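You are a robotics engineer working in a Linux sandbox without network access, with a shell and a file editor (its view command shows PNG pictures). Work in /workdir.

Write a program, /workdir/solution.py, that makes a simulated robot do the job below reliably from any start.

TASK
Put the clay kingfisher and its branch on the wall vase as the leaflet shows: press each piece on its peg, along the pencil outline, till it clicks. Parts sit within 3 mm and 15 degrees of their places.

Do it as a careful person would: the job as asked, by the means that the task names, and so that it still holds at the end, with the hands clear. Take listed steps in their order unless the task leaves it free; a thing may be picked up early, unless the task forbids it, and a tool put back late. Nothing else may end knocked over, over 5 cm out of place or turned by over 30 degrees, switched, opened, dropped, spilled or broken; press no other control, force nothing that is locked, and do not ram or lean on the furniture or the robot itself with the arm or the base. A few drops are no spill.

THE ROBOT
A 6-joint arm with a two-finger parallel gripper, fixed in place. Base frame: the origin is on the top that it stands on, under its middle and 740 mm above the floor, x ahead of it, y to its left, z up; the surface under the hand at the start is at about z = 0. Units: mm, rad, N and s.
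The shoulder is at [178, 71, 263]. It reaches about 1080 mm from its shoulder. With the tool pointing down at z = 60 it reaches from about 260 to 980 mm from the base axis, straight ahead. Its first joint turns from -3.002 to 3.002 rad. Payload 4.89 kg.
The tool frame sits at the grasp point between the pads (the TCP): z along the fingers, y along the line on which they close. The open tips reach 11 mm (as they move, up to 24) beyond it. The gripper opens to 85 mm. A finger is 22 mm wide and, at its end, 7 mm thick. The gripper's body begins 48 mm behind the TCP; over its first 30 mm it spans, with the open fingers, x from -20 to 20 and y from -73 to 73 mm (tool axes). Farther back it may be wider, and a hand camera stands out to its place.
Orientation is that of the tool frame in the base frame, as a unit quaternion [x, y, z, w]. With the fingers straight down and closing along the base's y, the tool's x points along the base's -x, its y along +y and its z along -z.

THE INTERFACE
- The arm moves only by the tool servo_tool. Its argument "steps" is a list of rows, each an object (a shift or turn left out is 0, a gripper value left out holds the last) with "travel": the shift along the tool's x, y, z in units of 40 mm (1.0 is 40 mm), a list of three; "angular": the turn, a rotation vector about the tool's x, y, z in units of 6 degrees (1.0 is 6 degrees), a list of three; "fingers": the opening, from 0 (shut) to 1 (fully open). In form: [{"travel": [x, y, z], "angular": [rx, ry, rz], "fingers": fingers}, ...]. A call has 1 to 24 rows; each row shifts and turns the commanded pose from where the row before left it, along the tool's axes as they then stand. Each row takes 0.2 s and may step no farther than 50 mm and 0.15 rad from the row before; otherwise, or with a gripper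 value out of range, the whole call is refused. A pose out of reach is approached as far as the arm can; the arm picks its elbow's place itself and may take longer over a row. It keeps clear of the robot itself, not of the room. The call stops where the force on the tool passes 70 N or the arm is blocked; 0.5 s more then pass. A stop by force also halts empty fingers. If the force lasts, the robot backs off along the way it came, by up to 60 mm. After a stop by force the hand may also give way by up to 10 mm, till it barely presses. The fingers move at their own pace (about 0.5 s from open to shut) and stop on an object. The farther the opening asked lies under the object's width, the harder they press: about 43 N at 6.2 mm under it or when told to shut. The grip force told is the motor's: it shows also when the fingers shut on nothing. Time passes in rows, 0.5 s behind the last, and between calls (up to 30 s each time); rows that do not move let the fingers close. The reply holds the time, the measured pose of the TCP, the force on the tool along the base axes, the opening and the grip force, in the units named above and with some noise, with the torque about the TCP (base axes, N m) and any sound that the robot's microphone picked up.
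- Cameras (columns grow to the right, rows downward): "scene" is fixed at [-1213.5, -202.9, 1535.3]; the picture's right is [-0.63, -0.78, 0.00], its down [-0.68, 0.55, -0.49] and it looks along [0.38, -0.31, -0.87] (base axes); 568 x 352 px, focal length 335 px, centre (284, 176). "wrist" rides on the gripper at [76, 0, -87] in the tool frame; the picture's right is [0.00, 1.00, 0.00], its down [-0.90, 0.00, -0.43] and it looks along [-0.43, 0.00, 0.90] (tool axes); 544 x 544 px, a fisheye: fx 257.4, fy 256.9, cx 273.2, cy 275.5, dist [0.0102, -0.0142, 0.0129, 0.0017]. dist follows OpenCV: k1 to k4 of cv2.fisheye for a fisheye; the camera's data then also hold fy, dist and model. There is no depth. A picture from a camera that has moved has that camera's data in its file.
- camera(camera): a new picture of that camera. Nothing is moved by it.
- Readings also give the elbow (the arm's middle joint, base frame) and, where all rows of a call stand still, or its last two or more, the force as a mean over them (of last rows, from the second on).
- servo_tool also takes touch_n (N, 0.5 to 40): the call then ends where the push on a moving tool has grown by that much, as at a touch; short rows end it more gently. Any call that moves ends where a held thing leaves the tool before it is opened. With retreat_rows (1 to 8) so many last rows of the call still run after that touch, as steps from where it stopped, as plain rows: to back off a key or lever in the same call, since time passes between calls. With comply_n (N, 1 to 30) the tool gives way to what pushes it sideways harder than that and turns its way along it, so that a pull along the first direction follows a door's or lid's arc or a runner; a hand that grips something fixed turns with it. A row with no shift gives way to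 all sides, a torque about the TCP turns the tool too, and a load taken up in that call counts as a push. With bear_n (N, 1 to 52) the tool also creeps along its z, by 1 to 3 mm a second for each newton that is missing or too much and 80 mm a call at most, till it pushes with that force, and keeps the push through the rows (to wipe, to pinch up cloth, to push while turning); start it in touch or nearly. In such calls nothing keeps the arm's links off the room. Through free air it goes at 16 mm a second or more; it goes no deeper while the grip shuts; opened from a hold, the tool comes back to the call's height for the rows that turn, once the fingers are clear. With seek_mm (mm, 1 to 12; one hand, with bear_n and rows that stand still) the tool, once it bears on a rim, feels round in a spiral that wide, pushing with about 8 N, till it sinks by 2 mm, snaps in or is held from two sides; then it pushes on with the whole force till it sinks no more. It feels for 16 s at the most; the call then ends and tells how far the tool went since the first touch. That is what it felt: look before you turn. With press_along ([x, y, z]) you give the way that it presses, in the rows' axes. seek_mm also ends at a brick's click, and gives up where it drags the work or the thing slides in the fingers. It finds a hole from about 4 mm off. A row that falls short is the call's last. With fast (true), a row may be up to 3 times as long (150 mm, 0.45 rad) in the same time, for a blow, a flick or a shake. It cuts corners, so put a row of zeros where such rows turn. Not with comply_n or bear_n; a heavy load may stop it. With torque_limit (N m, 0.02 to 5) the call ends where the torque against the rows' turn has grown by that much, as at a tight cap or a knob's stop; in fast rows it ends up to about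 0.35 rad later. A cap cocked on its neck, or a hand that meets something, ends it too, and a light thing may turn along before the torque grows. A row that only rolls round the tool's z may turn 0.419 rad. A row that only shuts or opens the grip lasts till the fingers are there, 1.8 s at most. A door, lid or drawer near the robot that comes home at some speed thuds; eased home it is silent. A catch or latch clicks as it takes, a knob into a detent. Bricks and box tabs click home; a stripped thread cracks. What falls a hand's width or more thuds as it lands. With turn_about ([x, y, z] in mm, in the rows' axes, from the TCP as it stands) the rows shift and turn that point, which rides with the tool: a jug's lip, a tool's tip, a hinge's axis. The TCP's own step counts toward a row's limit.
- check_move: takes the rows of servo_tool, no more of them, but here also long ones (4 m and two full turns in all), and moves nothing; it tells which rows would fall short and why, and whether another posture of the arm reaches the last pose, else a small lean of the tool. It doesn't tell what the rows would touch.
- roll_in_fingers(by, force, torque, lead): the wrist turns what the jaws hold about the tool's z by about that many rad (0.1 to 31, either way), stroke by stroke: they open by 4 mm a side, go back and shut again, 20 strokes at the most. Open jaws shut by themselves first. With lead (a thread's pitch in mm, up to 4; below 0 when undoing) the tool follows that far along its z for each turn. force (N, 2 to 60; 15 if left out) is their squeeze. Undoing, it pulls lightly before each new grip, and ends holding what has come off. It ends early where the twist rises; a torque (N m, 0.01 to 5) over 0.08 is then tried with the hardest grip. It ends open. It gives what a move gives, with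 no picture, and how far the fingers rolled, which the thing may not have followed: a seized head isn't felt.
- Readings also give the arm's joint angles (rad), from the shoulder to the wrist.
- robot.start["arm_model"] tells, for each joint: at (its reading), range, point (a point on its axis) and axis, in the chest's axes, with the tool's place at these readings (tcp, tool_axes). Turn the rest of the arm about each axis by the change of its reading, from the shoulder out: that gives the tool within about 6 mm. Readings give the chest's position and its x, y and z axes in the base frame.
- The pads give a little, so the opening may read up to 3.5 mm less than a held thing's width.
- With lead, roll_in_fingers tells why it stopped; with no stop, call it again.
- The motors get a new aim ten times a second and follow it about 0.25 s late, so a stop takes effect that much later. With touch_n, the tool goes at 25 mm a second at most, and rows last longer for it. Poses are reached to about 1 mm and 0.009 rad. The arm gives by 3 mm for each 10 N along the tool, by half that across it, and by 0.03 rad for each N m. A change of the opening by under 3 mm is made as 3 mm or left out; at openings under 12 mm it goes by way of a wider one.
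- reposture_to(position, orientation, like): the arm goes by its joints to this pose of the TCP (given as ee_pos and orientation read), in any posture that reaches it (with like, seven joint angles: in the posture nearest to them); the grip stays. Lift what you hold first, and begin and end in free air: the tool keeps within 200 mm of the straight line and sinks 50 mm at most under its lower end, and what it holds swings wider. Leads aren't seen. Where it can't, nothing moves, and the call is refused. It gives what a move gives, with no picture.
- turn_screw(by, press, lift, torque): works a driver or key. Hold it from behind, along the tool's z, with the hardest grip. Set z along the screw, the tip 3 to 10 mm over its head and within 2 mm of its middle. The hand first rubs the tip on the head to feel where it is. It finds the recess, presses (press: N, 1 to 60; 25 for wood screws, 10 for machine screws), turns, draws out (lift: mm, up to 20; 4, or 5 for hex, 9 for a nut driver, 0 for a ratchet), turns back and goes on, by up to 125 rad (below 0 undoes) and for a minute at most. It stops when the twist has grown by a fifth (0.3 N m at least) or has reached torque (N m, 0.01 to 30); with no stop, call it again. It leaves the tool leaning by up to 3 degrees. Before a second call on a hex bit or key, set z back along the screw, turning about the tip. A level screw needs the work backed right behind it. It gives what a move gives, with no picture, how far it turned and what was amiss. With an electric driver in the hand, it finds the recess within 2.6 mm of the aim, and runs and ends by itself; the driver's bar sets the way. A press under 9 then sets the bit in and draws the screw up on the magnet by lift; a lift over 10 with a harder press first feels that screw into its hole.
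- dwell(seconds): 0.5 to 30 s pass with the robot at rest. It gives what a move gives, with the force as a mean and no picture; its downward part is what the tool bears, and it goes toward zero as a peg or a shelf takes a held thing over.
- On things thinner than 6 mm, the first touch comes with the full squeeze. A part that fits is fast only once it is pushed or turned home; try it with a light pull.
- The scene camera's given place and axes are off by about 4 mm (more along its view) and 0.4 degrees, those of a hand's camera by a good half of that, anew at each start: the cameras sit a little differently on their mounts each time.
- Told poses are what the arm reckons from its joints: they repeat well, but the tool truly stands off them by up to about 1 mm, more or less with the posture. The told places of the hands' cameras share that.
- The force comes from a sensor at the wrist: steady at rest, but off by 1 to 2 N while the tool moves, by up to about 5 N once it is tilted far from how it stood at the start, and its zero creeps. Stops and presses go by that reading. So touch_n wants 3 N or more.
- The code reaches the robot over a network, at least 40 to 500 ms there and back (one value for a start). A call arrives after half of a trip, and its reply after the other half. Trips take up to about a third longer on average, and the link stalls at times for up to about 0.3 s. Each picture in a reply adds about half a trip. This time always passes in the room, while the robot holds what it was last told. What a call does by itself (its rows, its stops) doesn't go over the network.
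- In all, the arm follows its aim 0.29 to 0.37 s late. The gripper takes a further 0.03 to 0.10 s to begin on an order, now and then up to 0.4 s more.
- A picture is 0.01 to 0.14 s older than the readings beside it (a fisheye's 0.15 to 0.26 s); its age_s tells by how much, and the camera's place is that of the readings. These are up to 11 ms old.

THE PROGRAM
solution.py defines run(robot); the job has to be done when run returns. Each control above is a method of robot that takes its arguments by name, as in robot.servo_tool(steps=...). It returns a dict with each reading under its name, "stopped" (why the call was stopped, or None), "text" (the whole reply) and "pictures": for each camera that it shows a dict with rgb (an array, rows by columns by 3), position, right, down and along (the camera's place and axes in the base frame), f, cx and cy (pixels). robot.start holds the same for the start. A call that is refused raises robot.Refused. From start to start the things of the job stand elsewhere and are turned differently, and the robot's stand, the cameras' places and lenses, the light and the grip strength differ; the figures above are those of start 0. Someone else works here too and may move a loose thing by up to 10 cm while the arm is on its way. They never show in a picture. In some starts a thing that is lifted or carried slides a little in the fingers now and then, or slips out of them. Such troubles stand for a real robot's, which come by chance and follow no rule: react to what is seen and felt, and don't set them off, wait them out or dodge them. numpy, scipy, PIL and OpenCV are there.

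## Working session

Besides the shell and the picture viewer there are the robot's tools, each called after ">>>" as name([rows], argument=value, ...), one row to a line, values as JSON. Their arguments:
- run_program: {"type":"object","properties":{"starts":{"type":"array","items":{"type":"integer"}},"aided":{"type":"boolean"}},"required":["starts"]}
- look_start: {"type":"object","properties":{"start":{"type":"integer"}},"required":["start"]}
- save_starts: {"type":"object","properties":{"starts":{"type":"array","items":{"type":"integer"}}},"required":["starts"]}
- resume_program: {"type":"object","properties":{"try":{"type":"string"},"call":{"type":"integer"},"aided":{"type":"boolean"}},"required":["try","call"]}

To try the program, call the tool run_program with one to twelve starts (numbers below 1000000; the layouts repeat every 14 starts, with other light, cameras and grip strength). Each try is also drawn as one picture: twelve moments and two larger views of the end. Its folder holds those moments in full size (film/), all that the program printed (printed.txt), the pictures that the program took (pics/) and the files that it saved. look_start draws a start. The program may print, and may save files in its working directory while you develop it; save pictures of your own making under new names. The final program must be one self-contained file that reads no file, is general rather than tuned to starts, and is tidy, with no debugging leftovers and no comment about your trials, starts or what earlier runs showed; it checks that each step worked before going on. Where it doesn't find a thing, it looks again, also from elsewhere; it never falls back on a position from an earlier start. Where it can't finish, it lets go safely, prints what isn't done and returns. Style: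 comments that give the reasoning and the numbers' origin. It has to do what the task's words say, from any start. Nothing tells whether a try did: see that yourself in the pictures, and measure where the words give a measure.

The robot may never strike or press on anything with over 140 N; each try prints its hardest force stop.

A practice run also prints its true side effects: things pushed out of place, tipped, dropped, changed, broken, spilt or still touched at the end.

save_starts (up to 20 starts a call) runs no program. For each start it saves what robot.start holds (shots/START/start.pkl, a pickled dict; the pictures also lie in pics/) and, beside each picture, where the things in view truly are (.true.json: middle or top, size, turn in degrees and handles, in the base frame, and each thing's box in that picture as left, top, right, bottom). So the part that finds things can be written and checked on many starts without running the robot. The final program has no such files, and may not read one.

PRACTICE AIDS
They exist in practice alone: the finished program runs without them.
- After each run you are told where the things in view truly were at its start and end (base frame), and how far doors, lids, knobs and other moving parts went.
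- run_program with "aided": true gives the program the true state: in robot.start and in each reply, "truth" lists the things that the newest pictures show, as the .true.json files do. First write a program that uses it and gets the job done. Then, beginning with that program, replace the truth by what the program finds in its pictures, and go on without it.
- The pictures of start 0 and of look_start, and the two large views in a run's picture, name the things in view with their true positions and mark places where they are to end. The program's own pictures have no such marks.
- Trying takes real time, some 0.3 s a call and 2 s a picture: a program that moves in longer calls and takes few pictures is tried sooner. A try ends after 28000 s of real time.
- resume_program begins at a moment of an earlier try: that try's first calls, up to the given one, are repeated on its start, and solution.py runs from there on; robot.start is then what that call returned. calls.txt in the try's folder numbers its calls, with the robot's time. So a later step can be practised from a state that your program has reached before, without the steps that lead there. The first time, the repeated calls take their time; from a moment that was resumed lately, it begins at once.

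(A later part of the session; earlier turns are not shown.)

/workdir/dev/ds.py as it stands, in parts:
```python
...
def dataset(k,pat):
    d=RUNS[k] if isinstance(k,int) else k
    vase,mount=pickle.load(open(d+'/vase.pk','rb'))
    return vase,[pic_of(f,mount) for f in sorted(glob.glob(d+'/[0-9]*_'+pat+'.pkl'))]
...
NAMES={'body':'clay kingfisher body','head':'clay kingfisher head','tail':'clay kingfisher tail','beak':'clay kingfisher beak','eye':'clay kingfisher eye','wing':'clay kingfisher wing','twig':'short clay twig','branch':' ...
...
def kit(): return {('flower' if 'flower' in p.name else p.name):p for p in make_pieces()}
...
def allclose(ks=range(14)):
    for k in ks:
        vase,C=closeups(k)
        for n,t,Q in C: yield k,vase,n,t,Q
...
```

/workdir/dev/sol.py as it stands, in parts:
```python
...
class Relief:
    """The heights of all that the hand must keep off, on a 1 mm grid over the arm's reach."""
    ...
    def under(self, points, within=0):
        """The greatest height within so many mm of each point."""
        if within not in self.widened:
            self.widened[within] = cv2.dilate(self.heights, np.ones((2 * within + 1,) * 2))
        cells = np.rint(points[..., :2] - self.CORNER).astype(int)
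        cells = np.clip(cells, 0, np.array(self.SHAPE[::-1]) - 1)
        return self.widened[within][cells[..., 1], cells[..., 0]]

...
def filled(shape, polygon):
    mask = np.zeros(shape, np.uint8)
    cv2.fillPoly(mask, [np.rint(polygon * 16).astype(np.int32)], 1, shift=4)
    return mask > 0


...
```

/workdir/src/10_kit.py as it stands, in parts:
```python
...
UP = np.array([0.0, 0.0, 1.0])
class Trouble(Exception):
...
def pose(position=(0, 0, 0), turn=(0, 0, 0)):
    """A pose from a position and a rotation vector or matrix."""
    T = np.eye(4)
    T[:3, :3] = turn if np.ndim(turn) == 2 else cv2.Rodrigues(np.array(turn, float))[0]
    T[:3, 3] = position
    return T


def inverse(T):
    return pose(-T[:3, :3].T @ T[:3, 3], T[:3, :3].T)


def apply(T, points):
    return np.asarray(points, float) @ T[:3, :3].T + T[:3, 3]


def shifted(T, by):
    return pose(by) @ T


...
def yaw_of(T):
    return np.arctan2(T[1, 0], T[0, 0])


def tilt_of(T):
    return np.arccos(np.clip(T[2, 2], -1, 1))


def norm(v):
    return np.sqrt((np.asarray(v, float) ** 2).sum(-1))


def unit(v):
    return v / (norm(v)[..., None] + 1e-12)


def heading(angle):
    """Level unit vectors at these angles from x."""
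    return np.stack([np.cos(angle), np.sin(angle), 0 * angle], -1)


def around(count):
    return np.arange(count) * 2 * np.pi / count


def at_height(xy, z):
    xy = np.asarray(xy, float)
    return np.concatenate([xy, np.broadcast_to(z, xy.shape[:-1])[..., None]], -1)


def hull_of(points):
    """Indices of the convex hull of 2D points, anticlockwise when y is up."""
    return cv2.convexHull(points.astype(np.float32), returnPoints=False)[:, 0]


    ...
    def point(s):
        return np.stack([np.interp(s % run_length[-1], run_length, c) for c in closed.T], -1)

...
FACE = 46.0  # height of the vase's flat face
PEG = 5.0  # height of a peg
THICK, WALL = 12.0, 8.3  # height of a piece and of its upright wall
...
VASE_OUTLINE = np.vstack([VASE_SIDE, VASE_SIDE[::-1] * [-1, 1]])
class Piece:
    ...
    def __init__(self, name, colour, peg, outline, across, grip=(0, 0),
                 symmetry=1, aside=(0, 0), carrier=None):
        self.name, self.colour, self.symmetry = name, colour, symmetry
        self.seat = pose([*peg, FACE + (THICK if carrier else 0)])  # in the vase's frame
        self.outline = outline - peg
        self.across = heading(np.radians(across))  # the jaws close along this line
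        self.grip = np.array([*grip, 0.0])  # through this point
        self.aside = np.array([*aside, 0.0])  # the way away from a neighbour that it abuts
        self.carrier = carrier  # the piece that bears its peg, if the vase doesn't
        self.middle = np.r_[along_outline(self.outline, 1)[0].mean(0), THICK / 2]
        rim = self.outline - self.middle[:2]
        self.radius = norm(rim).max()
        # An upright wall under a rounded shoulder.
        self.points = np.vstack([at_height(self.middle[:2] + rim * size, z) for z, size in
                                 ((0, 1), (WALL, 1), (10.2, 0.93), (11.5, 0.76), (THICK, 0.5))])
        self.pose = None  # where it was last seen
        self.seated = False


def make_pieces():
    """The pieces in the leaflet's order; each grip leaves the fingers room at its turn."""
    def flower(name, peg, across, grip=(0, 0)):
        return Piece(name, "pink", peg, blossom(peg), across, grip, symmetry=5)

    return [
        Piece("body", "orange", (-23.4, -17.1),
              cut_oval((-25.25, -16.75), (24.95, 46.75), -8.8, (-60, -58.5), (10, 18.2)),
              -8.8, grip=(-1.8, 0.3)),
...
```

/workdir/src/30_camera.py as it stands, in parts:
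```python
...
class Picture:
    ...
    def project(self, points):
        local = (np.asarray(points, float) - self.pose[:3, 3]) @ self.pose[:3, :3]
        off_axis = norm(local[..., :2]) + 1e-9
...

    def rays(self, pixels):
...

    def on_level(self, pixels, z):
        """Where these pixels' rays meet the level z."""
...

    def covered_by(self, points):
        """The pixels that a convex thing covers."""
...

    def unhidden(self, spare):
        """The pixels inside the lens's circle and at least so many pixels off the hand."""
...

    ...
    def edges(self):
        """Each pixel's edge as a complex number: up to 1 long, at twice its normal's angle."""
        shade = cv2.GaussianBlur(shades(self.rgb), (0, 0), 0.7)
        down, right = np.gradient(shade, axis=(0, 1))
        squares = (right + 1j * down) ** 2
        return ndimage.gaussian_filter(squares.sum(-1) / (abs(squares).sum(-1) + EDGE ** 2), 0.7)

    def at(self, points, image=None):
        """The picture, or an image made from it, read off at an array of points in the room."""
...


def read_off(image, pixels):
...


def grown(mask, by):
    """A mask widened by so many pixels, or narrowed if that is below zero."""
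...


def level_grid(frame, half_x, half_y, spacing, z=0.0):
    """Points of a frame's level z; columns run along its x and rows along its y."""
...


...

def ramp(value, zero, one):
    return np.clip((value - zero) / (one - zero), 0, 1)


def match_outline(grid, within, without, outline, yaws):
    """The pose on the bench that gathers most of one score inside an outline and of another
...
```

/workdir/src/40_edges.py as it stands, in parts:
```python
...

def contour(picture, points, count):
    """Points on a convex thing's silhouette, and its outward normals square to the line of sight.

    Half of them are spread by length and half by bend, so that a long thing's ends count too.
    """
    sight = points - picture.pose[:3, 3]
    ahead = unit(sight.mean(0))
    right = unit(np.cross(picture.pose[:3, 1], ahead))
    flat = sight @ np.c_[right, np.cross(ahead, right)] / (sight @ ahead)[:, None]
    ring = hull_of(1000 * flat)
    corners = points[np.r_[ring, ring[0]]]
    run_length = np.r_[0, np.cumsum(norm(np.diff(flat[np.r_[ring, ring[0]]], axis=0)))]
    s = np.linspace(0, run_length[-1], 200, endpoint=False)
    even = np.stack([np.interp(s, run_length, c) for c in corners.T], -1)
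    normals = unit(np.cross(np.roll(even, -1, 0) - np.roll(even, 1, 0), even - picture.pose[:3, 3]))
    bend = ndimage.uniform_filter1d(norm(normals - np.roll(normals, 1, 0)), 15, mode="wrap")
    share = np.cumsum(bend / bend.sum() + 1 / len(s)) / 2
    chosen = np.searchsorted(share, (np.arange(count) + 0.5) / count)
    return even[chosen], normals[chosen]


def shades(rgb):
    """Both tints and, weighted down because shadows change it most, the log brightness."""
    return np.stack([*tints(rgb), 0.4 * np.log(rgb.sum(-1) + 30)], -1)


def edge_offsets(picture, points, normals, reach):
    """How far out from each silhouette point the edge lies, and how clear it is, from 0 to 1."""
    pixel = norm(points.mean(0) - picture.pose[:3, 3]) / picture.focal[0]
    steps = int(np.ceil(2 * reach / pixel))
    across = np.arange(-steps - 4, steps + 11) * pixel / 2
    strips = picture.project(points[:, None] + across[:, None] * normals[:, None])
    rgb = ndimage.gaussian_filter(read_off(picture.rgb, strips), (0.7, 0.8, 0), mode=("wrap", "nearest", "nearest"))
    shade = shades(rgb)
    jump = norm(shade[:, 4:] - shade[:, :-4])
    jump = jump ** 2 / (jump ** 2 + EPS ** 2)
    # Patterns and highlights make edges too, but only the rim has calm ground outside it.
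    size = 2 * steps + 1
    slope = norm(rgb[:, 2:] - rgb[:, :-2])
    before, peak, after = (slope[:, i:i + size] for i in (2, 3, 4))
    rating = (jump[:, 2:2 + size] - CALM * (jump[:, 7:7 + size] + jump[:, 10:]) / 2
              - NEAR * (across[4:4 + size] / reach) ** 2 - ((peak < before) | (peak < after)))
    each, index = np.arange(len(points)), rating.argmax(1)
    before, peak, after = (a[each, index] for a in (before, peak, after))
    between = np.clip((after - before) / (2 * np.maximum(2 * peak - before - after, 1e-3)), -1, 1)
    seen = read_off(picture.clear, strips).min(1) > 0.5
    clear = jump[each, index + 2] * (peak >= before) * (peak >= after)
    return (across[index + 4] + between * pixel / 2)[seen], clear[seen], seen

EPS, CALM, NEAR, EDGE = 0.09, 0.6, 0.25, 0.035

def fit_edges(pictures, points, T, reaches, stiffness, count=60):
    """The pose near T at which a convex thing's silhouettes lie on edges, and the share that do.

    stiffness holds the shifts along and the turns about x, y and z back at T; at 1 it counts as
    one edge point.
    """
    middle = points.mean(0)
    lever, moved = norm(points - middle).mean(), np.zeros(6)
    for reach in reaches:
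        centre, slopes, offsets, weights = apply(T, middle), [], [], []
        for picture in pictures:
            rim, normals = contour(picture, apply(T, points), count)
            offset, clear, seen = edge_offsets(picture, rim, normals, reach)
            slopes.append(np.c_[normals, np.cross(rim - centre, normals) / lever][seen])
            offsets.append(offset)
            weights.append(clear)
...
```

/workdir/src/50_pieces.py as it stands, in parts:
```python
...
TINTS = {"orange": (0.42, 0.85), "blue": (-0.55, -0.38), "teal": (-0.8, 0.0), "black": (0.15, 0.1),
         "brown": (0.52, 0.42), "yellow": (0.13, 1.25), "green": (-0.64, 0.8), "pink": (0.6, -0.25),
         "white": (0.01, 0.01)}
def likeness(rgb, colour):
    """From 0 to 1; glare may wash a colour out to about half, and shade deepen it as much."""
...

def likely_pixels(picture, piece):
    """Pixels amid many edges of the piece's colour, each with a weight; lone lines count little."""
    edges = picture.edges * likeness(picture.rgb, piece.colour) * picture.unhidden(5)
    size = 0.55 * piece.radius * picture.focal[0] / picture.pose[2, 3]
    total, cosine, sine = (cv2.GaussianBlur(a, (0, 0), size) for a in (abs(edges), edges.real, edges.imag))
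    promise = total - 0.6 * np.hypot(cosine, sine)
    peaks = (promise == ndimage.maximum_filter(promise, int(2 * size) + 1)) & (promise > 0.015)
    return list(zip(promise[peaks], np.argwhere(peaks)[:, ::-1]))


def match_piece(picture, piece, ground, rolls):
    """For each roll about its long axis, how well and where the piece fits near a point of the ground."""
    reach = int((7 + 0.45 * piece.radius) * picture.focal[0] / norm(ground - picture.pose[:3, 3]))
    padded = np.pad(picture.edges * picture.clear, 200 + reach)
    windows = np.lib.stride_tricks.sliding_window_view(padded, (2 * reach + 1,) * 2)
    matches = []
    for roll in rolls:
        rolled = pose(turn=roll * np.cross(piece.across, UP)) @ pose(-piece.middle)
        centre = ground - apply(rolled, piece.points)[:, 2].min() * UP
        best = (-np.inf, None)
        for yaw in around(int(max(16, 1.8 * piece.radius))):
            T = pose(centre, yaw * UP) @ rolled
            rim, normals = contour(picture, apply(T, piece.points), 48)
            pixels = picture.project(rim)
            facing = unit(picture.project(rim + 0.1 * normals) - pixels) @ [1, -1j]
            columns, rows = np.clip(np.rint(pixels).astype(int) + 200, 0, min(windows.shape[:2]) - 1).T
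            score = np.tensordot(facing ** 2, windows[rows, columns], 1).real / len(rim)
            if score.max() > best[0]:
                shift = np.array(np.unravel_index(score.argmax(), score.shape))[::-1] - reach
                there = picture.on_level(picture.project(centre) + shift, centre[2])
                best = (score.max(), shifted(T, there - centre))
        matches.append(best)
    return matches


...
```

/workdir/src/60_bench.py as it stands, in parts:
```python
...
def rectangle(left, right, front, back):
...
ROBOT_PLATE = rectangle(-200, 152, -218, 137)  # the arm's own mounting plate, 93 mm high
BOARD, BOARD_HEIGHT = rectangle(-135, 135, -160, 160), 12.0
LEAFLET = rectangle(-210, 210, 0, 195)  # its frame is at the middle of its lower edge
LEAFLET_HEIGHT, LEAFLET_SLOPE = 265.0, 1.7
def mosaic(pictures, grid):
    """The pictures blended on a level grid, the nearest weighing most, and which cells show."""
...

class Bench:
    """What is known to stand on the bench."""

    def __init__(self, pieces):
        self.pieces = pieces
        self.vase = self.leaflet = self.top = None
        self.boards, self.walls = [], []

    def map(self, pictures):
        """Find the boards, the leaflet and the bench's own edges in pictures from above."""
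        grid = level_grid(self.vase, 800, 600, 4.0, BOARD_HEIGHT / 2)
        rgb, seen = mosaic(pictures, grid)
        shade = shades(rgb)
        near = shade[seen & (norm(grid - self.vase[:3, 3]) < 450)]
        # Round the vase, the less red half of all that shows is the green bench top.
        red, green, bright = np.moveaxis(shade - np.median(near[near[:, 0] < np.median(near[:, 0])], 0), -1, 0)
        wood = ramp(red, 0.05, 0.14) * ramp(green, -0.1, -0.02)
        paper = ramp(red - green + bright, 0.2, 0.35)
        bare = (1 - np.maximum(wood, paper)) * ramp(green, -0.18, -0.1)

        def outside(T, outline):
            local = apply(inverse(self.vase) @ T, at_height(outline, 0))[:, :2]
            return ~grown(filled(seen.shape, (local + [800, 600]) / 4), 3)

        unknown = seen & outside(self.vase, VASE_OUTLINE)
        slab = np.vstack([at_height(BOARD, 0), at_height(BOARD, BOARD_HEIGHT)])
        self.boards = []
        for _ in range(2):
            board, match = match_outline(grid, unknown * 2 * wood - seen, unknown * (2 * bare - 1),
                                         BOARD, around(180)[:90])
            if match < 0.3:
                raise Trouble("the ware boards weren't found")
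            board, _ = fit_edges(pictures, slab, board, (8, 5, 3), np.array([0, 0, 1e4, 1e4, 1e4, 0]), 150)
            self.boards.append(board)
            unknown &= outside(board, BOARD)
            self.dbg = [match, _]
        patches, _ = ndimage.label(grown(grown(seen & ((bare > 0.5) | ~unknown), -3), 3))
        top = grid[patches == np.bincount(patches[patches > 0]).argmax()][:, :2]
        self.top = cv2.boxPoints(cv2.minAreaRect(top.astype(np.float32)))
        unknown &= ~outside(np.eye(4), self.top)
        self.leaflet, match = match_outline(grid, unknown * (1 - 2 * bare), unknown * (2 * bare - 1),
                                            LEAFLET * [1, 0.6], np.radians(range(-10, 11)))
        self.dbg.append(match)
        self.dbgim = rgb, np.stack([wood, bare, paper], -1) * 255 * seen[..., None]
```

View /tmp/a.png

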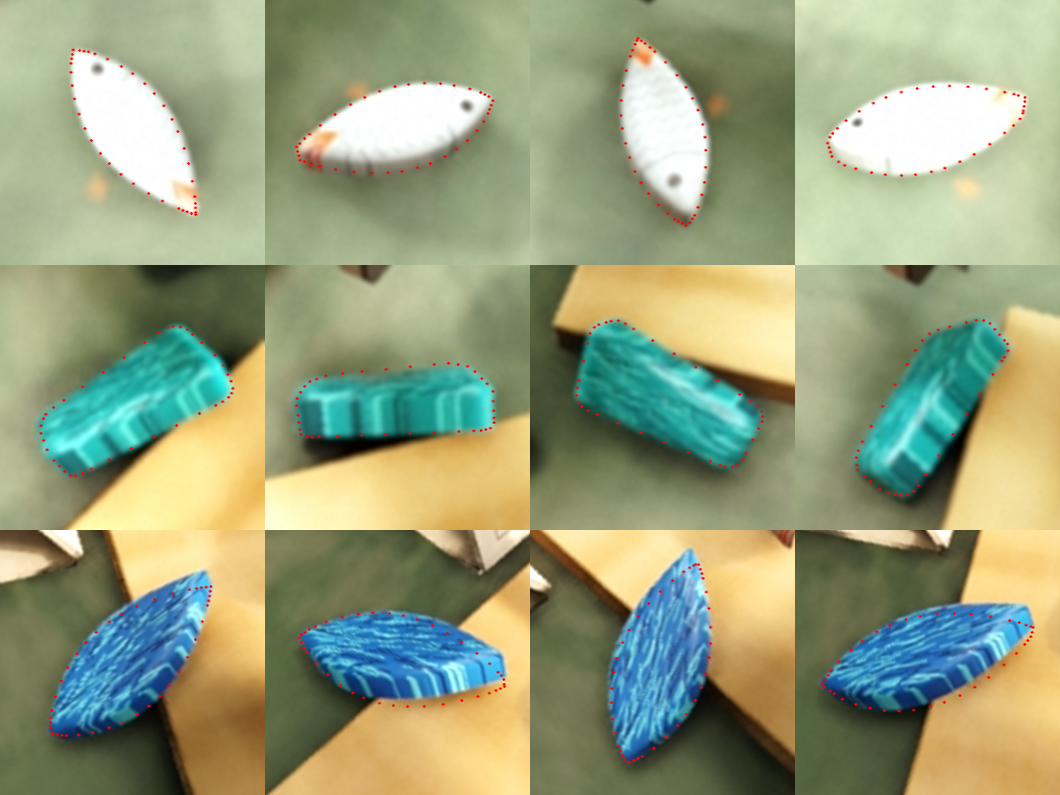

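```bash
cd /workdir; python - <<'E'
s=open('src/40_edges.py').read()
a=s.index('def edge_offsets')
s=s[:a]+'''def edge_offsets(picture, points, normals, reach):
    """Which silhouette points show, how far out their edges lie, and how plain these are (0 to 1)."""
    step = norm(points.mean(0) - picture.pose[:3, 3]) / picture.focal[0] / 2  # half a pixel
    size = 2 * int(np.ceil(reach / step)) + 1
    across = (np.arange(size + 14) - size // 2 - 4) * step
    strips = picture.project(points[:, None] + across[:, None] * normals[:, None])
    rgb = ndimage.gaussian_filter(read_off(picture.rgb, strips), (0.7, 0.8, 0), mode="nearest")
    shade = shades(rgb)
    jump = norm(shade[:, 4:] - shade[:, :-4])
    jump = jump ** 2 / (jump ** 2 + 0.09 ** 2)  # grain and marbling stay well under 0.09
    # Shades tell which edges matter, but their logs are lopsided, so plain values place them.
    slope = norm(rgb[:, 2:] - rgb[:, :-2])
    before, peak, after = (slope[:, i:i + size] for i in (2, 3, 4))
    plain = jump[:, 2:2 + size] * (peak >= before) * (peak >= after)
    # Patterns and highlights make edges too, but only the rim has calm ground outside it.
    unrest = jump[:, 7:7 + size] + jump[:, 10:]
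    index = (plain - 0.3 * unrest - 0.25 * (across[4:4 + size] / reach) ** 2).argmax(1)
    before, peak, after, plain = (a[np.arange(len(a)), index] for a in (before, peak, after, plain))
    between = (after - before) / (2 * np.maximum(2 * peak - before - after, 1e-3))
    seen = read_off(picture.clear, strips[:, :size + 7]).min(1) > 0.5
    return seen, (across[index + 4] + np.clip(between, -1, 1) * step)[seen], plain[seen]


def fit_edges(pictures, points, T, reaches, stiffness=(0,) * 6, count=60):
    """The pose near T at which a convex thing's silhouettes lie on edges, and the share that do.

    stiffness holds back the shifts along and the turns about x, y and z; 1 weighs as much as
    one edge point. A seventh unknown takes up the swelling of things that are overexposed.
    """
    middle, stiffness = points.mean(0), np.r_[stiffness, 0.25 * count * len(pictures)]
    lever, moved = norm(points - middle).mean(), np.zeros(7)
    for reach in reaches:
        centre, found = apply(T, middle), []
        for picture in pictures:
            rim, normals = contour(picture, apply(T, points), count)
            seen, offsets, plain = edge_offsets(picture, rim, normals, reach)
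            slopes = np.c_[normals, np.cross(rim - centre, normals) / lever, np.ones(count)]
            found.append((slopes[seen], offsets, plain))
        slopes, offsets, plain = (np.concatenate(part) for part in zip(*found))
        change = np.zeros(7)
        for scale in (0.8, 0.4, 0.25, 0.25):
            trust = plain / (1 + ((offsets - slopes @ change) / (scale * reach)) ** 2)
            change = np.linalg.solve(slopes.T * trust @ slopes + np.diag(stiffness + 0.1),
                                     slopes.T * trust @ offsets - stiffness * moved)
        moved[:6] += change[:6]
        T = pose(centre + change[:3], change[3:6] / lever) @ shifted(T, -centre)
    agreement = plain / (1 + ((offsets - slopes @ change) / (0.35 * reach)) ** 2)
    return T, agreement.sum() / max(len(agreement), count / 3)


'''
sh=s[s.index('def shades'):s.index('def edge_offsets')]
s=s.replace(sh,'')
open('src/40_edges.py','w').write(s)
s=open('src/30_camera.py').read()
s=s.replace('def ramp(',sh+'def ramp(').replace('EDGE ** 2','0.035 ** 2')
open('src/30_camera.py','w').write(s)

s=open('src/50_pieces.py').read()
a=s.index('def match_piece')
s=s[:a]+'''def match_piece(picture, piece, ground, roll, reach):
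    """Where the piece fits best near a point of the ground, if rolled so about its long axis."""
    scale = picture.focal[0] / norm(ground - picture.pose[:3, 3])
    reach = int(reach * scale)
    stride = 1 + (reach > 25)
    padded = np.pad(picture.edges * picture.clear, 200 + reach)
    windows = np.lib.stride_tricks.sliding_window_view(padded, (2 * reach + 1,) * 2)
    rolled = pose(turn=roll * np.cross(piece.across, UP)) @ pose(-piece.middle)
    centre = ground - apply(rolled, piece.points)[:, 2].min() * UP
    best = (None, -np.inf)
    for yaw in around(int(max(16, 1.2 * piece.radius * max(scale, 1)))):
        T = pose(centre, yaw * UP) @ rolled
        rim, normals = contour(picture, apply(T, piece.points), 48)
        pixels = picture.project(rim)
        facing = unit(picture.project(rim + 0.1 * normals) - pixels) @ [1, -1j]
        columns, rows = np.clip(np.rint(pixels).astype(int) + 200, 0, len(windows) - 1).T
        score = np.tensordot(facing ** 2, windows[rows, columns, ::stride, ::stride], 1).real
        if score.max() > best[1]:
            shift = np.array(np.unravel_index(score.argmax(), score.shape))[::-1] * stride - reach
            there = picture.on_level(picture.project(centre) + shift, centre[2])
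            best = (shifted(T, there - centre), score.max())
    return best[0]


def colour_share(picture, piece, T):
    """How much of what the piece would cover at T has its colour."""
    covered = picture.covered_by(apply(T, piece.points))
    return likeness(picture.rgb[covered & (picture.clear > 0)], piece.colour).sum() / max(1, covered.sum())


def spot_piece(picture, piece, ground):
    """The piece's rough pose near a point of the ground, and its merit from 0 to 1."""
    pixel = norm(ground - picture.pose[:3, 3]) / picture.focal[0]
    fits = []
    for roll in (0, np.pi, np.pi / 2, -np.pi / 2):
        T = match_piece(picture, piece, ground, roll, piece.radius + 4)
        T, share = fit_edges([picture], piece.points, T, pixel * np.array([4, 3, 2, 1.5]),
                             (0, 0, 1e4, 0.3, 0.3, 0))
        fits.append((T, share * ramp(colour_share(picture, piece, T), 0.1, 0.4)))
    return max(fits, key=lambda fit: fit[1] + 0.08 * abs(fit[0][2, 2]))


def hole_depth(pictures, T):
    """How much darker a piece's underside is at the hole's place than round it, as a log ratio."""
    rings = apply(T, heading(around(16)) * np.array([1.0, 3.6])[:, None, None])
    facing = min(pictures, key=lambda p: unit(p.pose[:3, 3] - T[:3, 3]) @ T[:3, 2])
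    return np.diff(np.log(np.median(facing.at(rings).sum(-1), 1) + 20))[0]


def fit_piece(pictures, piece, T):
    """The piece's pose near T, and its merit: about 0.7 if right and under 0.5 if wrong."""
    T, _ = fit_edges(pictures, piece.points, T, (6, 4, 3, 2, 1.5, 1.2))
    # Each picture is off by some 0.3 mm of its own, as much as tells a piece's ends apart.
    merit = np.mean([fit_edges([p], piece.points, T, (1.2, 0.9), (1, 1, 1, 1e4, 1e4, 1e4))[1]
                     for p in pictures])
    # Both faces cast much the same silhouette, but the wrong one floats or sinks by 3 mm.
    lowest = apply(T, piece.points)[:, 2].min()
    levels = np.array([0, BOARD_HEIGHT, FACE, FACE + THICK]) - 0.5
    merit -= 0.15 * ramp(abs(lowest - levels).min(), 0.7, 3)
    if T[2, 2] < -0.5:
        hole = 0.3 if piece.colour == "black" else ramp(hole_depth(pictures, T), 0.15, 0.55)
        merit += 0.25 * (hole - 0.5)
    return T, merit


def measure_piece(pictures, piece, ground):
    """The piece's pose and its merit from close pictures, whichever way it lies."""
    along = np.cross(piece.across, UP)
    fits = [fit_piece(pictures, piece, match_piece(pictures[0], piece, ground, roll, 12))
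            for roll in around(8)]
    best = max(fits, key=lambda fit: fit[1])
    # What is easily mistaken: its ends, its faces, and which end lies higher.
    turns = [np.pi * UP, np.pi * along, np.pi * piece.across, 0.35 * piece.across, -0.35 * piece.across]
    for _ in range(3):
        fits = [fit_piece(pictures, piece, best[0] @ pose(piece.middle, turn) @ pose(-piece.middle))
                for turn in turns]
        merit, best = best[1], max(fits + [best], key=lambda fit: fit[1])
        if best[1] < merit + 0.02:
            break
    return best


'''
open('src/50_pieces.py','w').write(s)
s=open('src/60_bench.py').read()
s=s.replace("BOARD, BOARD_HEIGHT = rectangle(-135, 135, -160, 160), 12.0","BOARD = rectangle(-135, 135, -160, 160)").replace("np.array([0, 0, 1e4, 1e4, 1e4, 0])","(0, 0, 1e4, 1e4, 1e4, 0)")
open('src/60_bench.py','w').write(s)
s=open('src/10_kit.py').read()
s=s.replace("PEG = 5.0  #","BOARD_HEIGHT = 12.0\nPEG = 5.0  #")
open('src/10_kit.py','w').write(s)
E
cat > dev/t_measure.py <<'E'
from ds import *
import time
K=kit();R={}
for k,vase,n,t,Q in allclose(range(int(sys.argv[1]),14,2)):
    if len(Q)<3: continue
    pc=K[n];Q=Q[:3];t0=time.time();c=np.array(t['centre']);gz=12*(t['foot_top_z'][0]>4)
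    L=likely_pixels(Q[0],pc);g=min([Q[0].on_level(px,gz+6) for w,px in L],key=lambda w:norm((w-c)[:2]))-6*UP
    T,m0=spot_piece(Q[0],pc,g)
    T,m=measure_piece(Q,pc,np.r_[apply(T,pc.middle)[:2],gz])
    dy=(np.degrees(yaw_of(T))-t['yaw']+180/pc.symmetry)%(360/pc.symmetry)-180/pc.symmetry
    dt=np.degrees(tilt_of(T))-t['tilt']
    if abs(dt)>8 or (abs(dy)>5 and n!='eye') or m<.55: print(' ',k,n,t['tilt'],round(dt),round(dy),round(m0,2),round(m,2))
    if t['tilt']>90: print('  hole',n,hole_depth(Q,T))
    R.setdefault(n,[]).append([m0,m,time.time()-t0])
print({n:np.min(v,0).round(2).tolist() for n,v in R.items()})
E
(dev/py dev/t_measure.py 0 & sleep 2; dev/py dev/t_measure.py 1; wait)
```

```text
  0 fish 0 3 0 0.37 0.51
  2 flower 41 0 -15 0.67 0.81
  2 flower 31 -17 -1 0.7 0.58
  hole green leaf 0.902215
  hole flower 2.0988445
{'branch': [0.63, 0.6, 0.79], 'flower': [0.67, 0.58, 0.41], 'twig': [0.51, 0.62, 0.6], 'yellow leaf': [0.46, 0.65, 0.45], 'green leaf': [0.77, 0.69, 0.5], 'fish': [0.37, 0.51, 0.56], 'tail': [0.49, 0.63, 0.53], 'body': [0.35, 0.69, 0.78], 'eye': [0.54, 0.59, 0.36], 'beak': [0.77, 0.69, 0.65], 'head': [0.7, 0.66, 0.56], 'wing': [0.73, 0.74, 0.68]}
  11 fish 180 -10 1 0.86 0.88
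  hole fish 0.8499985
{'green leaf': [0.49, 0.66, 0.51], 'twig': [0.54, 0.75, 0.61], 'flower': [0.67, 0.68, 0.41], 'branch': [0.49, 0.67, 0.82], 'yellow leaf': [0.49, 0.73, 0.47], 'tail': [0.52, 0.72, 0.55], 'fish': [0.49, 0.64, 0.56], 'wing': [0.41, 0.69, 0.67], 'beak': [0.86, 0.74, 0.68], 'body': [0.46, 0.73, 0.78], 'head': [0.75, 0.67, 0.56], 'eye': [0.56, 0.62, 0.37]}
```

```bash
cd /workdir; python - <<'E'
s=open('src/50_pieces.py').read()
s=s.replace('''    # What is easily mistaken: its ends, its faces, and which end lies higher.
    turns = [np.pi * UP, np.pi * along, np.pi * piece.across, 0.35 * piece.across, -0.35 * piece.across]
''','''    # What is easily mistaken: its ends, its faces, and which way it leans.
    turns = [np.pi * UP] + [by * axis for by in (np.pi, 0.35, -0.35) for axis in (along, piece.across)]
''')
open('src/50_pieces.py','w').write(s)
s=open('src/60_bench.py').read()
a=s.index('class Bench')
s=s[:a]+'''class Bench:
    """What is known to stand on the bench."""

    def __init__(self, pieces):
        self.pieces = pieces
        self.vase = self.leaflet = self.top = None
        self.boards = []

    def map(self, pictures):
        """Find the boards, the leaflet and the bench's own edges in pictures from above."""
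        half, spacing = np.array([800, 600]), 4.0
        grid = level_grid(self.vase, *half, spacing, BOARD_HEIGHT / 2)
        rgb, seen = mosaic(pictures, grid)
        # Round the vase, the less red half of all that shows is the green bench top.
        near = shades(rgb)[seen & (norm(grid - self.vase[:3, 3]) < 450)]
        top_shade = np.median(near[near[:, 0] < np.median(near[:, 0])], 0)
        red, green, bright = np.moveaxis(shades(rgb) - top_shade, -1, 0)
        wood = ramp(red, 0.05, 0.14) * ramp(green, -0.1, -0.02)
        pale = ramp(red - green + bright, 0.2, 0.35)
        bare = 2 * (1 - np.maximum(wood, pale)) * ramp(green, -0.18, -0.1) - 1

        def cells(T, outline):
            local = apply(inverse(self.vase) @ T, at_height(outline, 0))[:, :2]
            return grown(filled(seen.shape, (local + half) / spacing), 3)

        unknown = seen & ~cells(self.vase, VASE_OUTLINE)
        slab = np.vstack([at_height(BOARD, 0), at_height(BOARD, BOARD_HEIGHT)])
        self.boards = []
        for _ in range(2):
            board, match = match_outline(grid, unknown * 2 * wood - seen, unknown * bare,
                                         BOARD, around(180)[:90])
            if match > 0.35:  # a board gets 0.6 to 0.8
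                flat = (0, 0, FIXED, FIXED, FIXED, 0)
                self.boards.append(fit_edges(pictures, slab, board, (8, 5, 3), flat, 150)[0])
                unknown &= ~cells(board, BOARD)
        patches, _ = ndimage.label(grown(grown(seen & ((bare > 0) | ~unknown), -3), 3))
        top = grid[patches == np.bincount(patches[patches > 0]).argmax()][:, :2]
        self.top = cv2.boxPoints(cv2.minAreaRect(top.astype(np.float32)))
        unknown &= cells(np.eye(4), self.top)
        self.leaflet, _ = match_outline(grid, unknown * -bare, unknown * bare,
                                        LEAFLET * [1, 0.6], np.radians(range(-12, 13)))

    def fixtures(self):
        """The relief of all but the pieces."""
        relief = Relief()

        def add(T, outline, height):
            relief.add(apply(T, at_height(outline, 0)), height)

        add(np.eye(4), ROBOT_PLATE, 95)
        if self.vase is None:
            return relief
        add(self.vase, VASE_OUTLINE, FACE)
        for board in self.boards:
            add(board, BOARD, BOARD_HEIGHT)
        # Till it is mapped, give a wide berth to the place beyond the vase's neck where it stands.
        mapped = self.leaflet is not None
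        leaflet = self.leaflet if mapped else self.vase @ pose([0, 140, 0])
        add(leaflet, LEAFLET * (1.02 if mapped else 1.3), lambda xy: np.minimum(
            LEAFLET_HEIGHT, 12 + LEAFLET_SLOPE * (xy - leaflet[:2, 3]) @ leaflet[:2, 1]))
        if mapped:  # the bench stands in a corner: walls rise at its back and at its far end
            for a, b in zip(self.top, np.roll(self.top, 1, 0)):
                out = unit((a + b) / 2 - self.top.mean(0))
                if (out @ self.vase[:2, :2]).max() > 0.7:
                    relief.add(np.array([a, b, b + 300 * out, a + 300 * out]), Relief.WALL)
        return relief

    def relief(self, without=None):
        relief = self.fixtures()
        for piece in self.pieces:
            if piece.pose is not None and piece is not without:
                points = apply(piece.pose, piece.points)
                relief.add(points[hull_of(points[:, :2])], points[:, 2].max())
        return relief

    def inset(self, point):
        """How far a point lies inside the bench's edges."""
        return cv2.pointPolygonTest(self.top, point[:2].tolist(), True)

    def spot(self, pictures, piece, near=None):
        """The piece's rough pose from any of these pictures, or None; near favours a place."""
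        ground, leads = self.fixtures(), []
        others = [p for p in self.pieces if p is not piece and p.pose is not None]
        for picture in pictures:
            for promise, pixel in likely_pixels(picture, piece):
                ray = picture.rays(pixel)
                path = picture.pose[:3, 3] + np.arange(0, 600, 2.0)[:, None] * ray
                point = path[(path[:, 2] - ground.under(path) < THICK / 2).argmax()]
                point[2] = ground.under(point) if point[2] < FACE + THICK else np.inf
                if point[2] <= FACE and self.inset(point) > 5 and not any(p.covers(point) for p in others):
                    far = 0 if near is None else norm(point - near) / 60
                    leads.append((promise * ray[2] ** 4 / (1 + far), picture, point))
        best = (None, 0.3)
        self.dbg = []
        for _, picture, point in sorted(leads, key=lambda lead: -lead[0])[:8]:
            T, merit = spot_piece(picture, piece, point)
            self.dbg.append((apply(T, piece.middle), merit, _))
            if merit > best[1] and not any(p.covers(apply(T, piece.middle)) for p in others):
                best = (T, merit)
            if best[1] > SURE:
                break
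        return best[0]

SURE = 2

'''
open('src/60_bench.py','w').write(s)
s=open('src/40_edges.py').read()
s=s.replace("def contour(","FIXED = 1e4  # a stiffness that no edges overcome\n\n\ndef contour(",1)
open('src/40_edges.py','w').write(s)
s=open('src/50_pieces.py').read()
s=s.replace("1e4","FIXED")
open('src/50_pieces.py','w').write(s)
s=open('src/10_kit.py').read()
s=s.replace('''        self.seated = False
''','''        self.seated = False

    @property
    def centre(self):
        return apply(self.pose, self.middle)

    def covers(self, point):
        """Whether the point is under the piece, or within 2 mm of that."""
        plan = apply(self.pose, self.points)[:, :2].astype(np.float32)
        return cv2.pointPolygonTest(plan[hull_of(plan)], point[:2].tolist(), True) > -2
''',1)
open('src/10_kit.py','w').write(s)
E
cat > dev/t_spot.py <<'E'
from ds import *
import time
R={}
for k in range(int(sys.argv[1]),14,2):
    vase,P=dataset(k,'survey');B=Bench(make_pieces());B.vase=vase;B.map(P);t0=time.time()
    TT=[t for p in P for t in p.truth]
    for pc in B.pieces:
        n='flower' if 'flower' in pc.name else pc.name
        C=np.array([t['centre'] for t in TT if t['name']==NAMES[n]]+[[0,0,0]])
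        ok=lambda c:norm((C-c)[:,:2]).min()<9
        pc.pose=B.spot(P,pc)
        good=[m for c,m,w in B.dbg if ok(c)];bad=[(round(m,2),min(TT,key=lambda t:norm(t['centre']-c))['name'][-6:],apply(inverse(vase),c).round()) for c,m,w in B.dbg if not ok(c)]
        b=max(bad,key=lambda b:b[0],default=(0,))
        R.setdefault(n,[]).append([max(good,default=0),b[0],([ok(c) for c,m,w in B.dbg]+[True]).index(True)])
        if pc.pose is None or not ok(pc.centre) or b[0]>max(good)-.15: print(k,pc.name,pc.pose is not None and ok(pc.centre),np.round(good,2),b)
    print(k,round(time.time()-t0),end='s; ')
print({n:(np.min(v,0)[0].round(2),*np.max(v,0)[1:].round(2)) for n,v in R.items()})
E
(dev/py dev/t_spot.py 0 >/tmp/o0 & sleep 2; dev/py dev/t_spot.py 1; wait; cat /tmp/o0)
```

```text
1 body True [0.56] (0.51, 'l vase', array([-24., -17.,  52.]))
1 beak False [] (0.47, 'r wing', array([-188.,  167.,   49.]))
1 twig False [0.72] (0.76, 'branch', array([ 264., -132.,   18.]))
1 branch False [] (0.53, 'y twig', array([323.,  26.,  18.]))
1 13s; 3 beak False [] (0.8, 'flower', array([229., 211.,  19.]))
3 eye True [0.53] (0.5, 'r beak', array([-304.,   10.,   18.]))
3 twig False [] (0.63, 'branch', array([ 369., -285.,    6.]))
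3 branch False [] (0.45, 'flower', array([137., 209.,  47.]))
3 13s; 5 beak False [] (0.43, 'r wing', array([-170., -138.,   18.]))
5 twig False [] (0.73, 'branch', array([357., -48.,  18.]))
5 branch False [] (0.36, 'flower', array([123., 164.,  49.]))
5 13s; 7 head True [0.68 0.7  0.78] (0.64, 'r wing', array([-149., -233.,   23.]))
7 13s; 9 beak False [] (0.51, 'y twig', array([ 240., -157.,   20.]))
9 twig False [] (0.59, 'branch', array([ 325., -205.,   18.]))
9 branch False [] (0.39, 'y leaf', array([140., 161.,  48.]))
9 fish True [0.53] (0.45, 'y leaf', array([202., 185.,  23.]))
9 12s; 11 head True [0.81] (0.68, 'r wing', array([-166., -305.,    9.]))
11 twig False [0.55 0.77] (0.78, 'branch', array([194.,   8.,  18.]))
11 branch False [0.95] (0.48, 'y twig', array([ 152., -185.,   18.]))
11 fish True [0.59] (0.54, 'y leaf', array([184., 185.,  24.]))
11 12s; 13 twig False [] (0.73, 'branch', array([257., -51.,  18.]))
13 branch False [] (0.41, 'flower', array([125., 167.,  49.]))
13 12s; {'body': (0.56, 0.51, 6.0), 'head': (0.78, 0.68, 0.0), 'tail': (0.79, 0.52, 0.0), 'beak': (0.0, 0.8, 8.0), 'eye': (0.53, 0.6, 6.0), 'wing': (0.81, 0.0, 0.0), 'twig': (0.0, 0.78, 8.0), 'branch': (0.0, 0.53, 8.0), 'yellow leaf': (0.6, 0.57, 4.0), 'green leaf': (0.69, 0.37, 0.0), 'flower': (0.69, 0.05, 0.0), 'fish': (0.53, 0.54, 2.0)}
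0 body True [0.57] (0.47, 'l vase', array([ 75., -47.,  71.]))
0 head True [0.75] (0.67, 'r wing', array([-408.,  -36.,   18.]))
0 tail False [0.63 0.55 0.59] (0.63, 'r wing', array([-409.,  -38.,   18.]))
0 12s; 2 body False [0.53] (0.61, 'y twig', array([ 160., -104.,   38.]))
2 twig False [] (0.71, 'branch', array([ 210., -217.,    7.]))
2 branch False [] (0.89, 'y twig', array([152., -96.,   7.]))
2 11s; 4 branch True [0.67] (0.52, 'r beak', array([-294.,  -24.,   19.]))
4 11s; 6 body False [] (0.48, 'branch', array([ 233., -192.,   37.]))
6 beak True [0.84] (0.79, 'flower', array([237., 204.,  21.]))
6 twig False [] (0.59, 'flower', array([134., 189.,  41.]))
6 branch False [] (0.34, 'flower', array([162., 151.,  48.]))
6 fish True [0.55] (0.4, 'flower', array([215., 159.,  24.]))
6 12s; 8 body False [] (0.43, 'l vase', array([ -0., 122.,  71.]))
8 head True [0.74 0.68] (0.67, 'r wing', array([-321.,  144.,   37.]))
8 eye False [] (0.71, 'branch', array([  17., -253.,    6.]))
8 twig False [] (0.58, 'branch', array([  -4., -249.,    6.]))
8 branch False [] (0.31, 'eaflet', array([-13., 162.,  49.]))
8 12s; 10 head False [0.72] (0.81, 'r wing', array([-128., -318.,    4.]))
10 eye True [0.8] (0.67, 'r head', array([-372.,  142.,   18.]))
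10 wing False [] (0.29, 'r head', array([-372.,  132.,   18.]))
10 twig True [0.59] (0.46, 'l vase', array([ 26., 115.,  52.]))
10 branch False [] (0.46, 'r body', array([  11., -148.,   52.]))
10 lower flower True [0.56 0.86 0.53 0.64 0.78 0.79 0.76] (0.76, 'flower', array([141.,  16.,   6.]))
10 upper flower True [0.56 0.64 0.78 0.76] (0.76, 'flower', array([141.,  16.,   6.]))
10 fish True [0.61] (0.46, 'y leaf', array([203., 172.,  28.]))
10 12s; 12 twig False [] (0.69, 'branch', array([348.,  76.,  19.]))
12 branch False [] (0.46, 'flower', array([122., 198.,  50.]))
12 12s; {'body': (0.0, 0.61, 8.0), 'head': (0.72, 0.81, 0.0), 'tail': (0.63, 0.63, 0.0), 'beak': (0.73, 0.79, 6.0), 'eye': (0.0, 0.71, 8.0), 'wing': (0.0, 0.29, 1.0), 'twig': (0.0, 0.71, 8.0), 'branch': (0.0, 0.89, 8.0), 'yellow leaf': (0.56, 0.63, 1.0), 'green leaf': (0.76, 0.33, 0.0), 'flower': (0.58, 0.76, 0.0), 'fish': (0.55, 0.46, 7.0)}
```

```bash
cd /workdir; python - <<'E'
s=open('src/50_pieces.py').read()
s=s.replace('''def match_piece(''','''def rim_pixels(picture, piece, T):
    """Pixels on the piece's silhouette, and the factors that make edges along it real and positive."""
    rim, normals = contour(picture, apply(T, piece.points), 48)
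    pixels = picture.project(rim)
    return pixels, (unit(picture.project(rim + 0.1 * normals) - pixels) @ [1, -1j]) ** 2


def match_piece(''',1)
s=s.replace('''        rim, normals = contour(picture, apply(T, piece.points), 48)
        pixels = picture.project(rim)
        facing = unit(picture.project(rim + 0.1 * normals) - pixels) @ [1, -1j]
''','''        pixels, factors = rim_pixels(picture, piece, T)
''').replace("np.tensordot(facing ** 2,","np.tensordot(factors,")
a=s.index('def colour_share');b=s.index('def hole_depth')
s=s[:a]+'''def presence(picture, piece, T):
    """How plainly the piece shows at T, up to 1: in its colour, and with an edge all the way round."""
    covered = picture.covered_by(apply(T, piece.points))
    colour = likeness(picture.rgb[covered], piece.colour).sum() / max(1, covered.sum())
    pixels, factors = rim_pixels(picture, piece, T)
    edges = ndimage.map_coordinates(picture.edges * picture.clear, pixels.T[::-1], order=1)
    support = ndimage.uniform_filter1d((edges * factors).real, 9, mode="wrap")
    return (support.mean() + support.min()) / 2 * ramp(colour, 0.1, 0.5)


def spot_piece(picture, piece, ground):
    """The piece's rough pose near a point of the ground, and its presence; few lie on their sides."""
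    pixel = norm(ground - picture.pose[:3, 3]) / picture.focal[0]
    fits = []
    for roll, weight in ((0, 1), (np.pi, 0.9), (np.pi / 2, 0.75), (-np.pi / 2, 0.75)):
        T = match_piece(picture, piece, ground, roll, piece.radius + 4)
        T, _ = fit_edges([picture], piece.points, T, pixel * np.array([4, 3, 2, 1.5]),
                         (0, 0, 3, 0.5, 0.5, 0))
        fits.append((T, weight * presence(picture, piece, T)))
    return max(fits, key=lambda fit: fit[1])


'''+s[b:]
open('src/50_pieces.py','w').write(s)
s=open('src/60_bench.py').read()
a=s.index('    def spot(')
s=s[:a]+'''    def leads(self, pictures, piece, ground):
        """Pictures and points of the ground where the piece might lie, the likeliest first."""
        found = []
        for picture in pictures:
            for promise, pixel in likely_pixels(picture, piece):
                ray = picture.rays(pixel)
                path = picture.pose[:3, 3] + np.arange(0, 600, 2.0)[:, None] * ray
                point = path[(path[:, 2] - ground.under(path) < THICK / 2).argmax()]
                level = ground.under(point)
                if level in (0, BOARD_HEIGHT, FACE) and point[2] < level + THICK and self.inset(point) > 5:
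                    # The vase's pegs and lines look promising too, and slanting views mislead.
                    weight = promise * ray[2] ** 4 * (0.3 if level == FACE else 1)
                    found.append((weight, picture, np.r_[point[:2], level]))
        return [lead[1:] for lead in sorted(found, key=lambda lead: -lead[0])]

    def spot(self, pictures, wanted, least):
        """Give rough poses to those wanted pieces that show at least so plainly, the plainest first."""
        ground, doubtful = self.fixtures(), []

        def free(piece, point):
            return not (any(p.covers(point) for p in self.pieces if p.pose is not None)
                        or any(norm(point - place)[...] < 15 for place in piece.refuted))

        self.dbg = {}
        for piece in wanted:
            leads = (lead for lead in self.leads(pictures, piece, ground) if free(piece, lead[1]))
            for _, (picture, point) in zip(range(8), leads):
                T, plain = spot_piece(picture, piece, point)
                self.dbg.setdefault(piece.name, []).append((apply(T, piece.middle), plain, 0))
                doubtful.append((plain, piece, T))
                if plain > SURE and free(piece, apply(T, piece.middle)):
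                    piece.pose = T
                    break
        for plain, piece, T in sorted(doubtful, key=lambda sighting: -sighting[0]):
            if plain > least and piece.pose is None and free(piece, apply(T, piece.middle)):
                piece.pose = T

SURE = 0.6

'''
open('src/60_bench.py','w').write(s)
s=open('src/10_kit.py').read()
s=s.replace("        self.seated = False\n","        self.refuted = []  # places where it seemed to be but wasn't\n        self.seated = False\n",1)
open('src/10_kit.py','w').write(s)
s=open('dev/t_spot.py').read()
s=s.replace("        pc.pose=B.spot(P,pc)\n","        B.dbg=DB.get(pc.name,[])\n").replace("    for pc in B.pieces:","    B.spot(P,B.pieces,.2);DB=B.dbg\n    for pc in B.pieces:").replace("b[0]>max(good)-.15","b[0]>max(good)-.1 or max(good)<.45").replace("    print(k,round(time.time()-t0),end='s; ')\n","print(time.time()-t0)\n")
open('dev/t_spot.py','w').write(s)
E
(dev/py dev/t_spot.py 0 >/tmp/o0 & sleep 2; dev/py dev/t_spot.py 1; wait; cat /tmp/o0)
```

```text
1 beak True [0.43] (0.1, 'y fish', array([-249.,  108.,   20.]))
1 eye True [0.43] (0.33, 'flower', array([ 189., -145.,   19.]))
5 beak False [] (0.14, 'y fish', array([-169.,   -0.,   20.]))
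5 twig False [] (0.26, 'branch', array([357., -49.,  18.]))
7 beak True [0.35 0.11] (0.15, 'y fish', array([-233.,  -70.,   18.]))
7 eye True [0.37] (0.14, 'y fish', array([-218.,  -85.,   18.]))
9 eye True [0.42] (0.3, 'flower', array([145., -11.,   6.]))
9 fish True [0.43 0.15] (0.1, 'er eye', array([-169., -143.,   18.]))
11 eye True [0.41] (0.19, 'flower', array([ 192., -136.,   18.]))
8.467013120651245
{'body': (0.52, 0.23, 5.0), 'head': (0.72, 0.0, 0.0), 'tail': (0.71, 0.0, 0.0), 'beak': (0.0, 0.19, 8.0), 'eye': (0.37, 0.33, 5.0), 'wing': (0.67, 0.0, 0.0), 'twig': (0.0, 0.26, 8.0), 'branch': (0.74, 0.19, 5.0), 'yellow leaf': (0.46, 0.19, 2.0), 'green leaf': (0.66, 0.0, 0.0), 'flower': (0.5, 0.0, 0.0), 'fish': (0.43, 0.1, 1.0)}
0 body True [0.35] (0.14, 'flower', array([176.,  -0.,  18.]))
0 yellow leaf False [0.19] (0.15, 'r body', array([-209.,   41.,   18.]))
2 eye True [0.38] (0.18, 'y fish', array([-317.,  178.,    7.]))
2 fish True [0.4] (0.0, 'er eye', array([-132.,  128.,    7.]))
4 eye True [0.44 0.44] (0.1, 'y fish', array([-199.,  167.,    7.]))
6 fish True [0.27 0.25] (-0.0, 'er eye', array([-421.,   18.,    9.]))
8 eye False [] (0.13, 'flower', array([ 242., -223.,    6.]))
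8 fish True [0.41] (0.13, 'y twig', array([ 207., -126.,   18.]))
7.093837738037109
{'body': (0.35, 0.24, 7.0), 'head': (0.63, 0.0, 0.0), 'tail': (0.75, 0.0, 0.0), 'beak': (0.52, 0.09, 2.0), 'eye': (0.0, 0.18, 8.0), 'wing': (0.67, 0.0, 0.0), 'twig': (0.66, 0.18, 4.0), 'branch': (0.72, 0.2, 5.0), 'yellow leaf': (0.19, 0.15, 1.0), 'green leaf': (0.62, 0.01, 0.0), 'flower': (0.62, 0.0, 0.0), 'fish': (0.27, 0.17, 3.0)}
```

```bash
cd /workdir; python - <<'E'
s=open('src/50_pieces.py').read()
s=s.replace('''    edges = picture.edges * likeness(picture.rgb, piece.colour) * picture.unhidden(5)
''','''    patches = ndimage.minimum_filter(likeness(cv2.blur(picture.rgb, (3, 3)), piece.colour), 3)
    edges = picture.edges * ndimage.maximum_filter(patches, 7) * picture.unhidden(5)
''').replace("total - 0.6 * np.hypot","total - 0.4 * np.hypot")
open('src/50_pieces.py','w').write(s)
s=open('src/60_bench.py').read()
s=s.replace("        for piece in wanted:\n","        for piece in sorted(wanted, key=lambda p: -norm(TINTS[p.colour])):  # gaudy ones first\n").replace("zip(range(8), leads)","zip(range(10), leads)")
open('src/60_bench.py','w').write(s)
E
(dev/py dev/t_spot.py 0 >/tmp/o0 & sleep 2; dev/py dev/t_spot.py 1; wait; cat /tmp/o0) | grep -v True
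```

```text
8.861130952835083
{'body': (0.52, 0.27, 4.0), 'head': (0.72, 0.0, 0.0), 'tail': (0.71, 0.0, 0.0), 'beak': (0.35, 0.15, 2.0), 'eye': (0.37, 0.23, 7.0), 'wing': (0.67, 0.0, 0.0), 'twig': (0.7, 0.26, 6.0), 'branch': (0.72, 0.19, 1.0), 'yellow leaf': (0.46, 0.21, 1.0), 'green leaf': (0.66, 0.0, 0.0), 'flower': (0.5, 0.0, 0.0), 'fish': (0.43, 0.1, 1.0)}
0 yellow leaf False [0.19] (0.16, 'r body', array([-210.,   41.,   18.]))
8 eye False [] (0.15, 'y fish', array([-406.,   -2.,   18.]))
8.351176261901855
{'body': (0.36, 0.34, 4.0), 'head': (0.64, 0.0, 0.0), 'tail': (0.75, 0.0, 0.0), 'beak': (0.52, 0.04, 0.0), 'eye': (0.0, 0.18, 10.0), 'wing': (0.67, 0.0, 0.0), 'twig': (0.66, 0.18, 2.0), 'branch': (0.67, 0.18, 2.0), 'yellow leaf': (0.19, 0.21, 2.0), 'green leaf': (0.64, 0.0, 0.0), 'flower': (0.63, 0.0, 0.0), 'fish': (0.27, 0.18, 2.0)}
```

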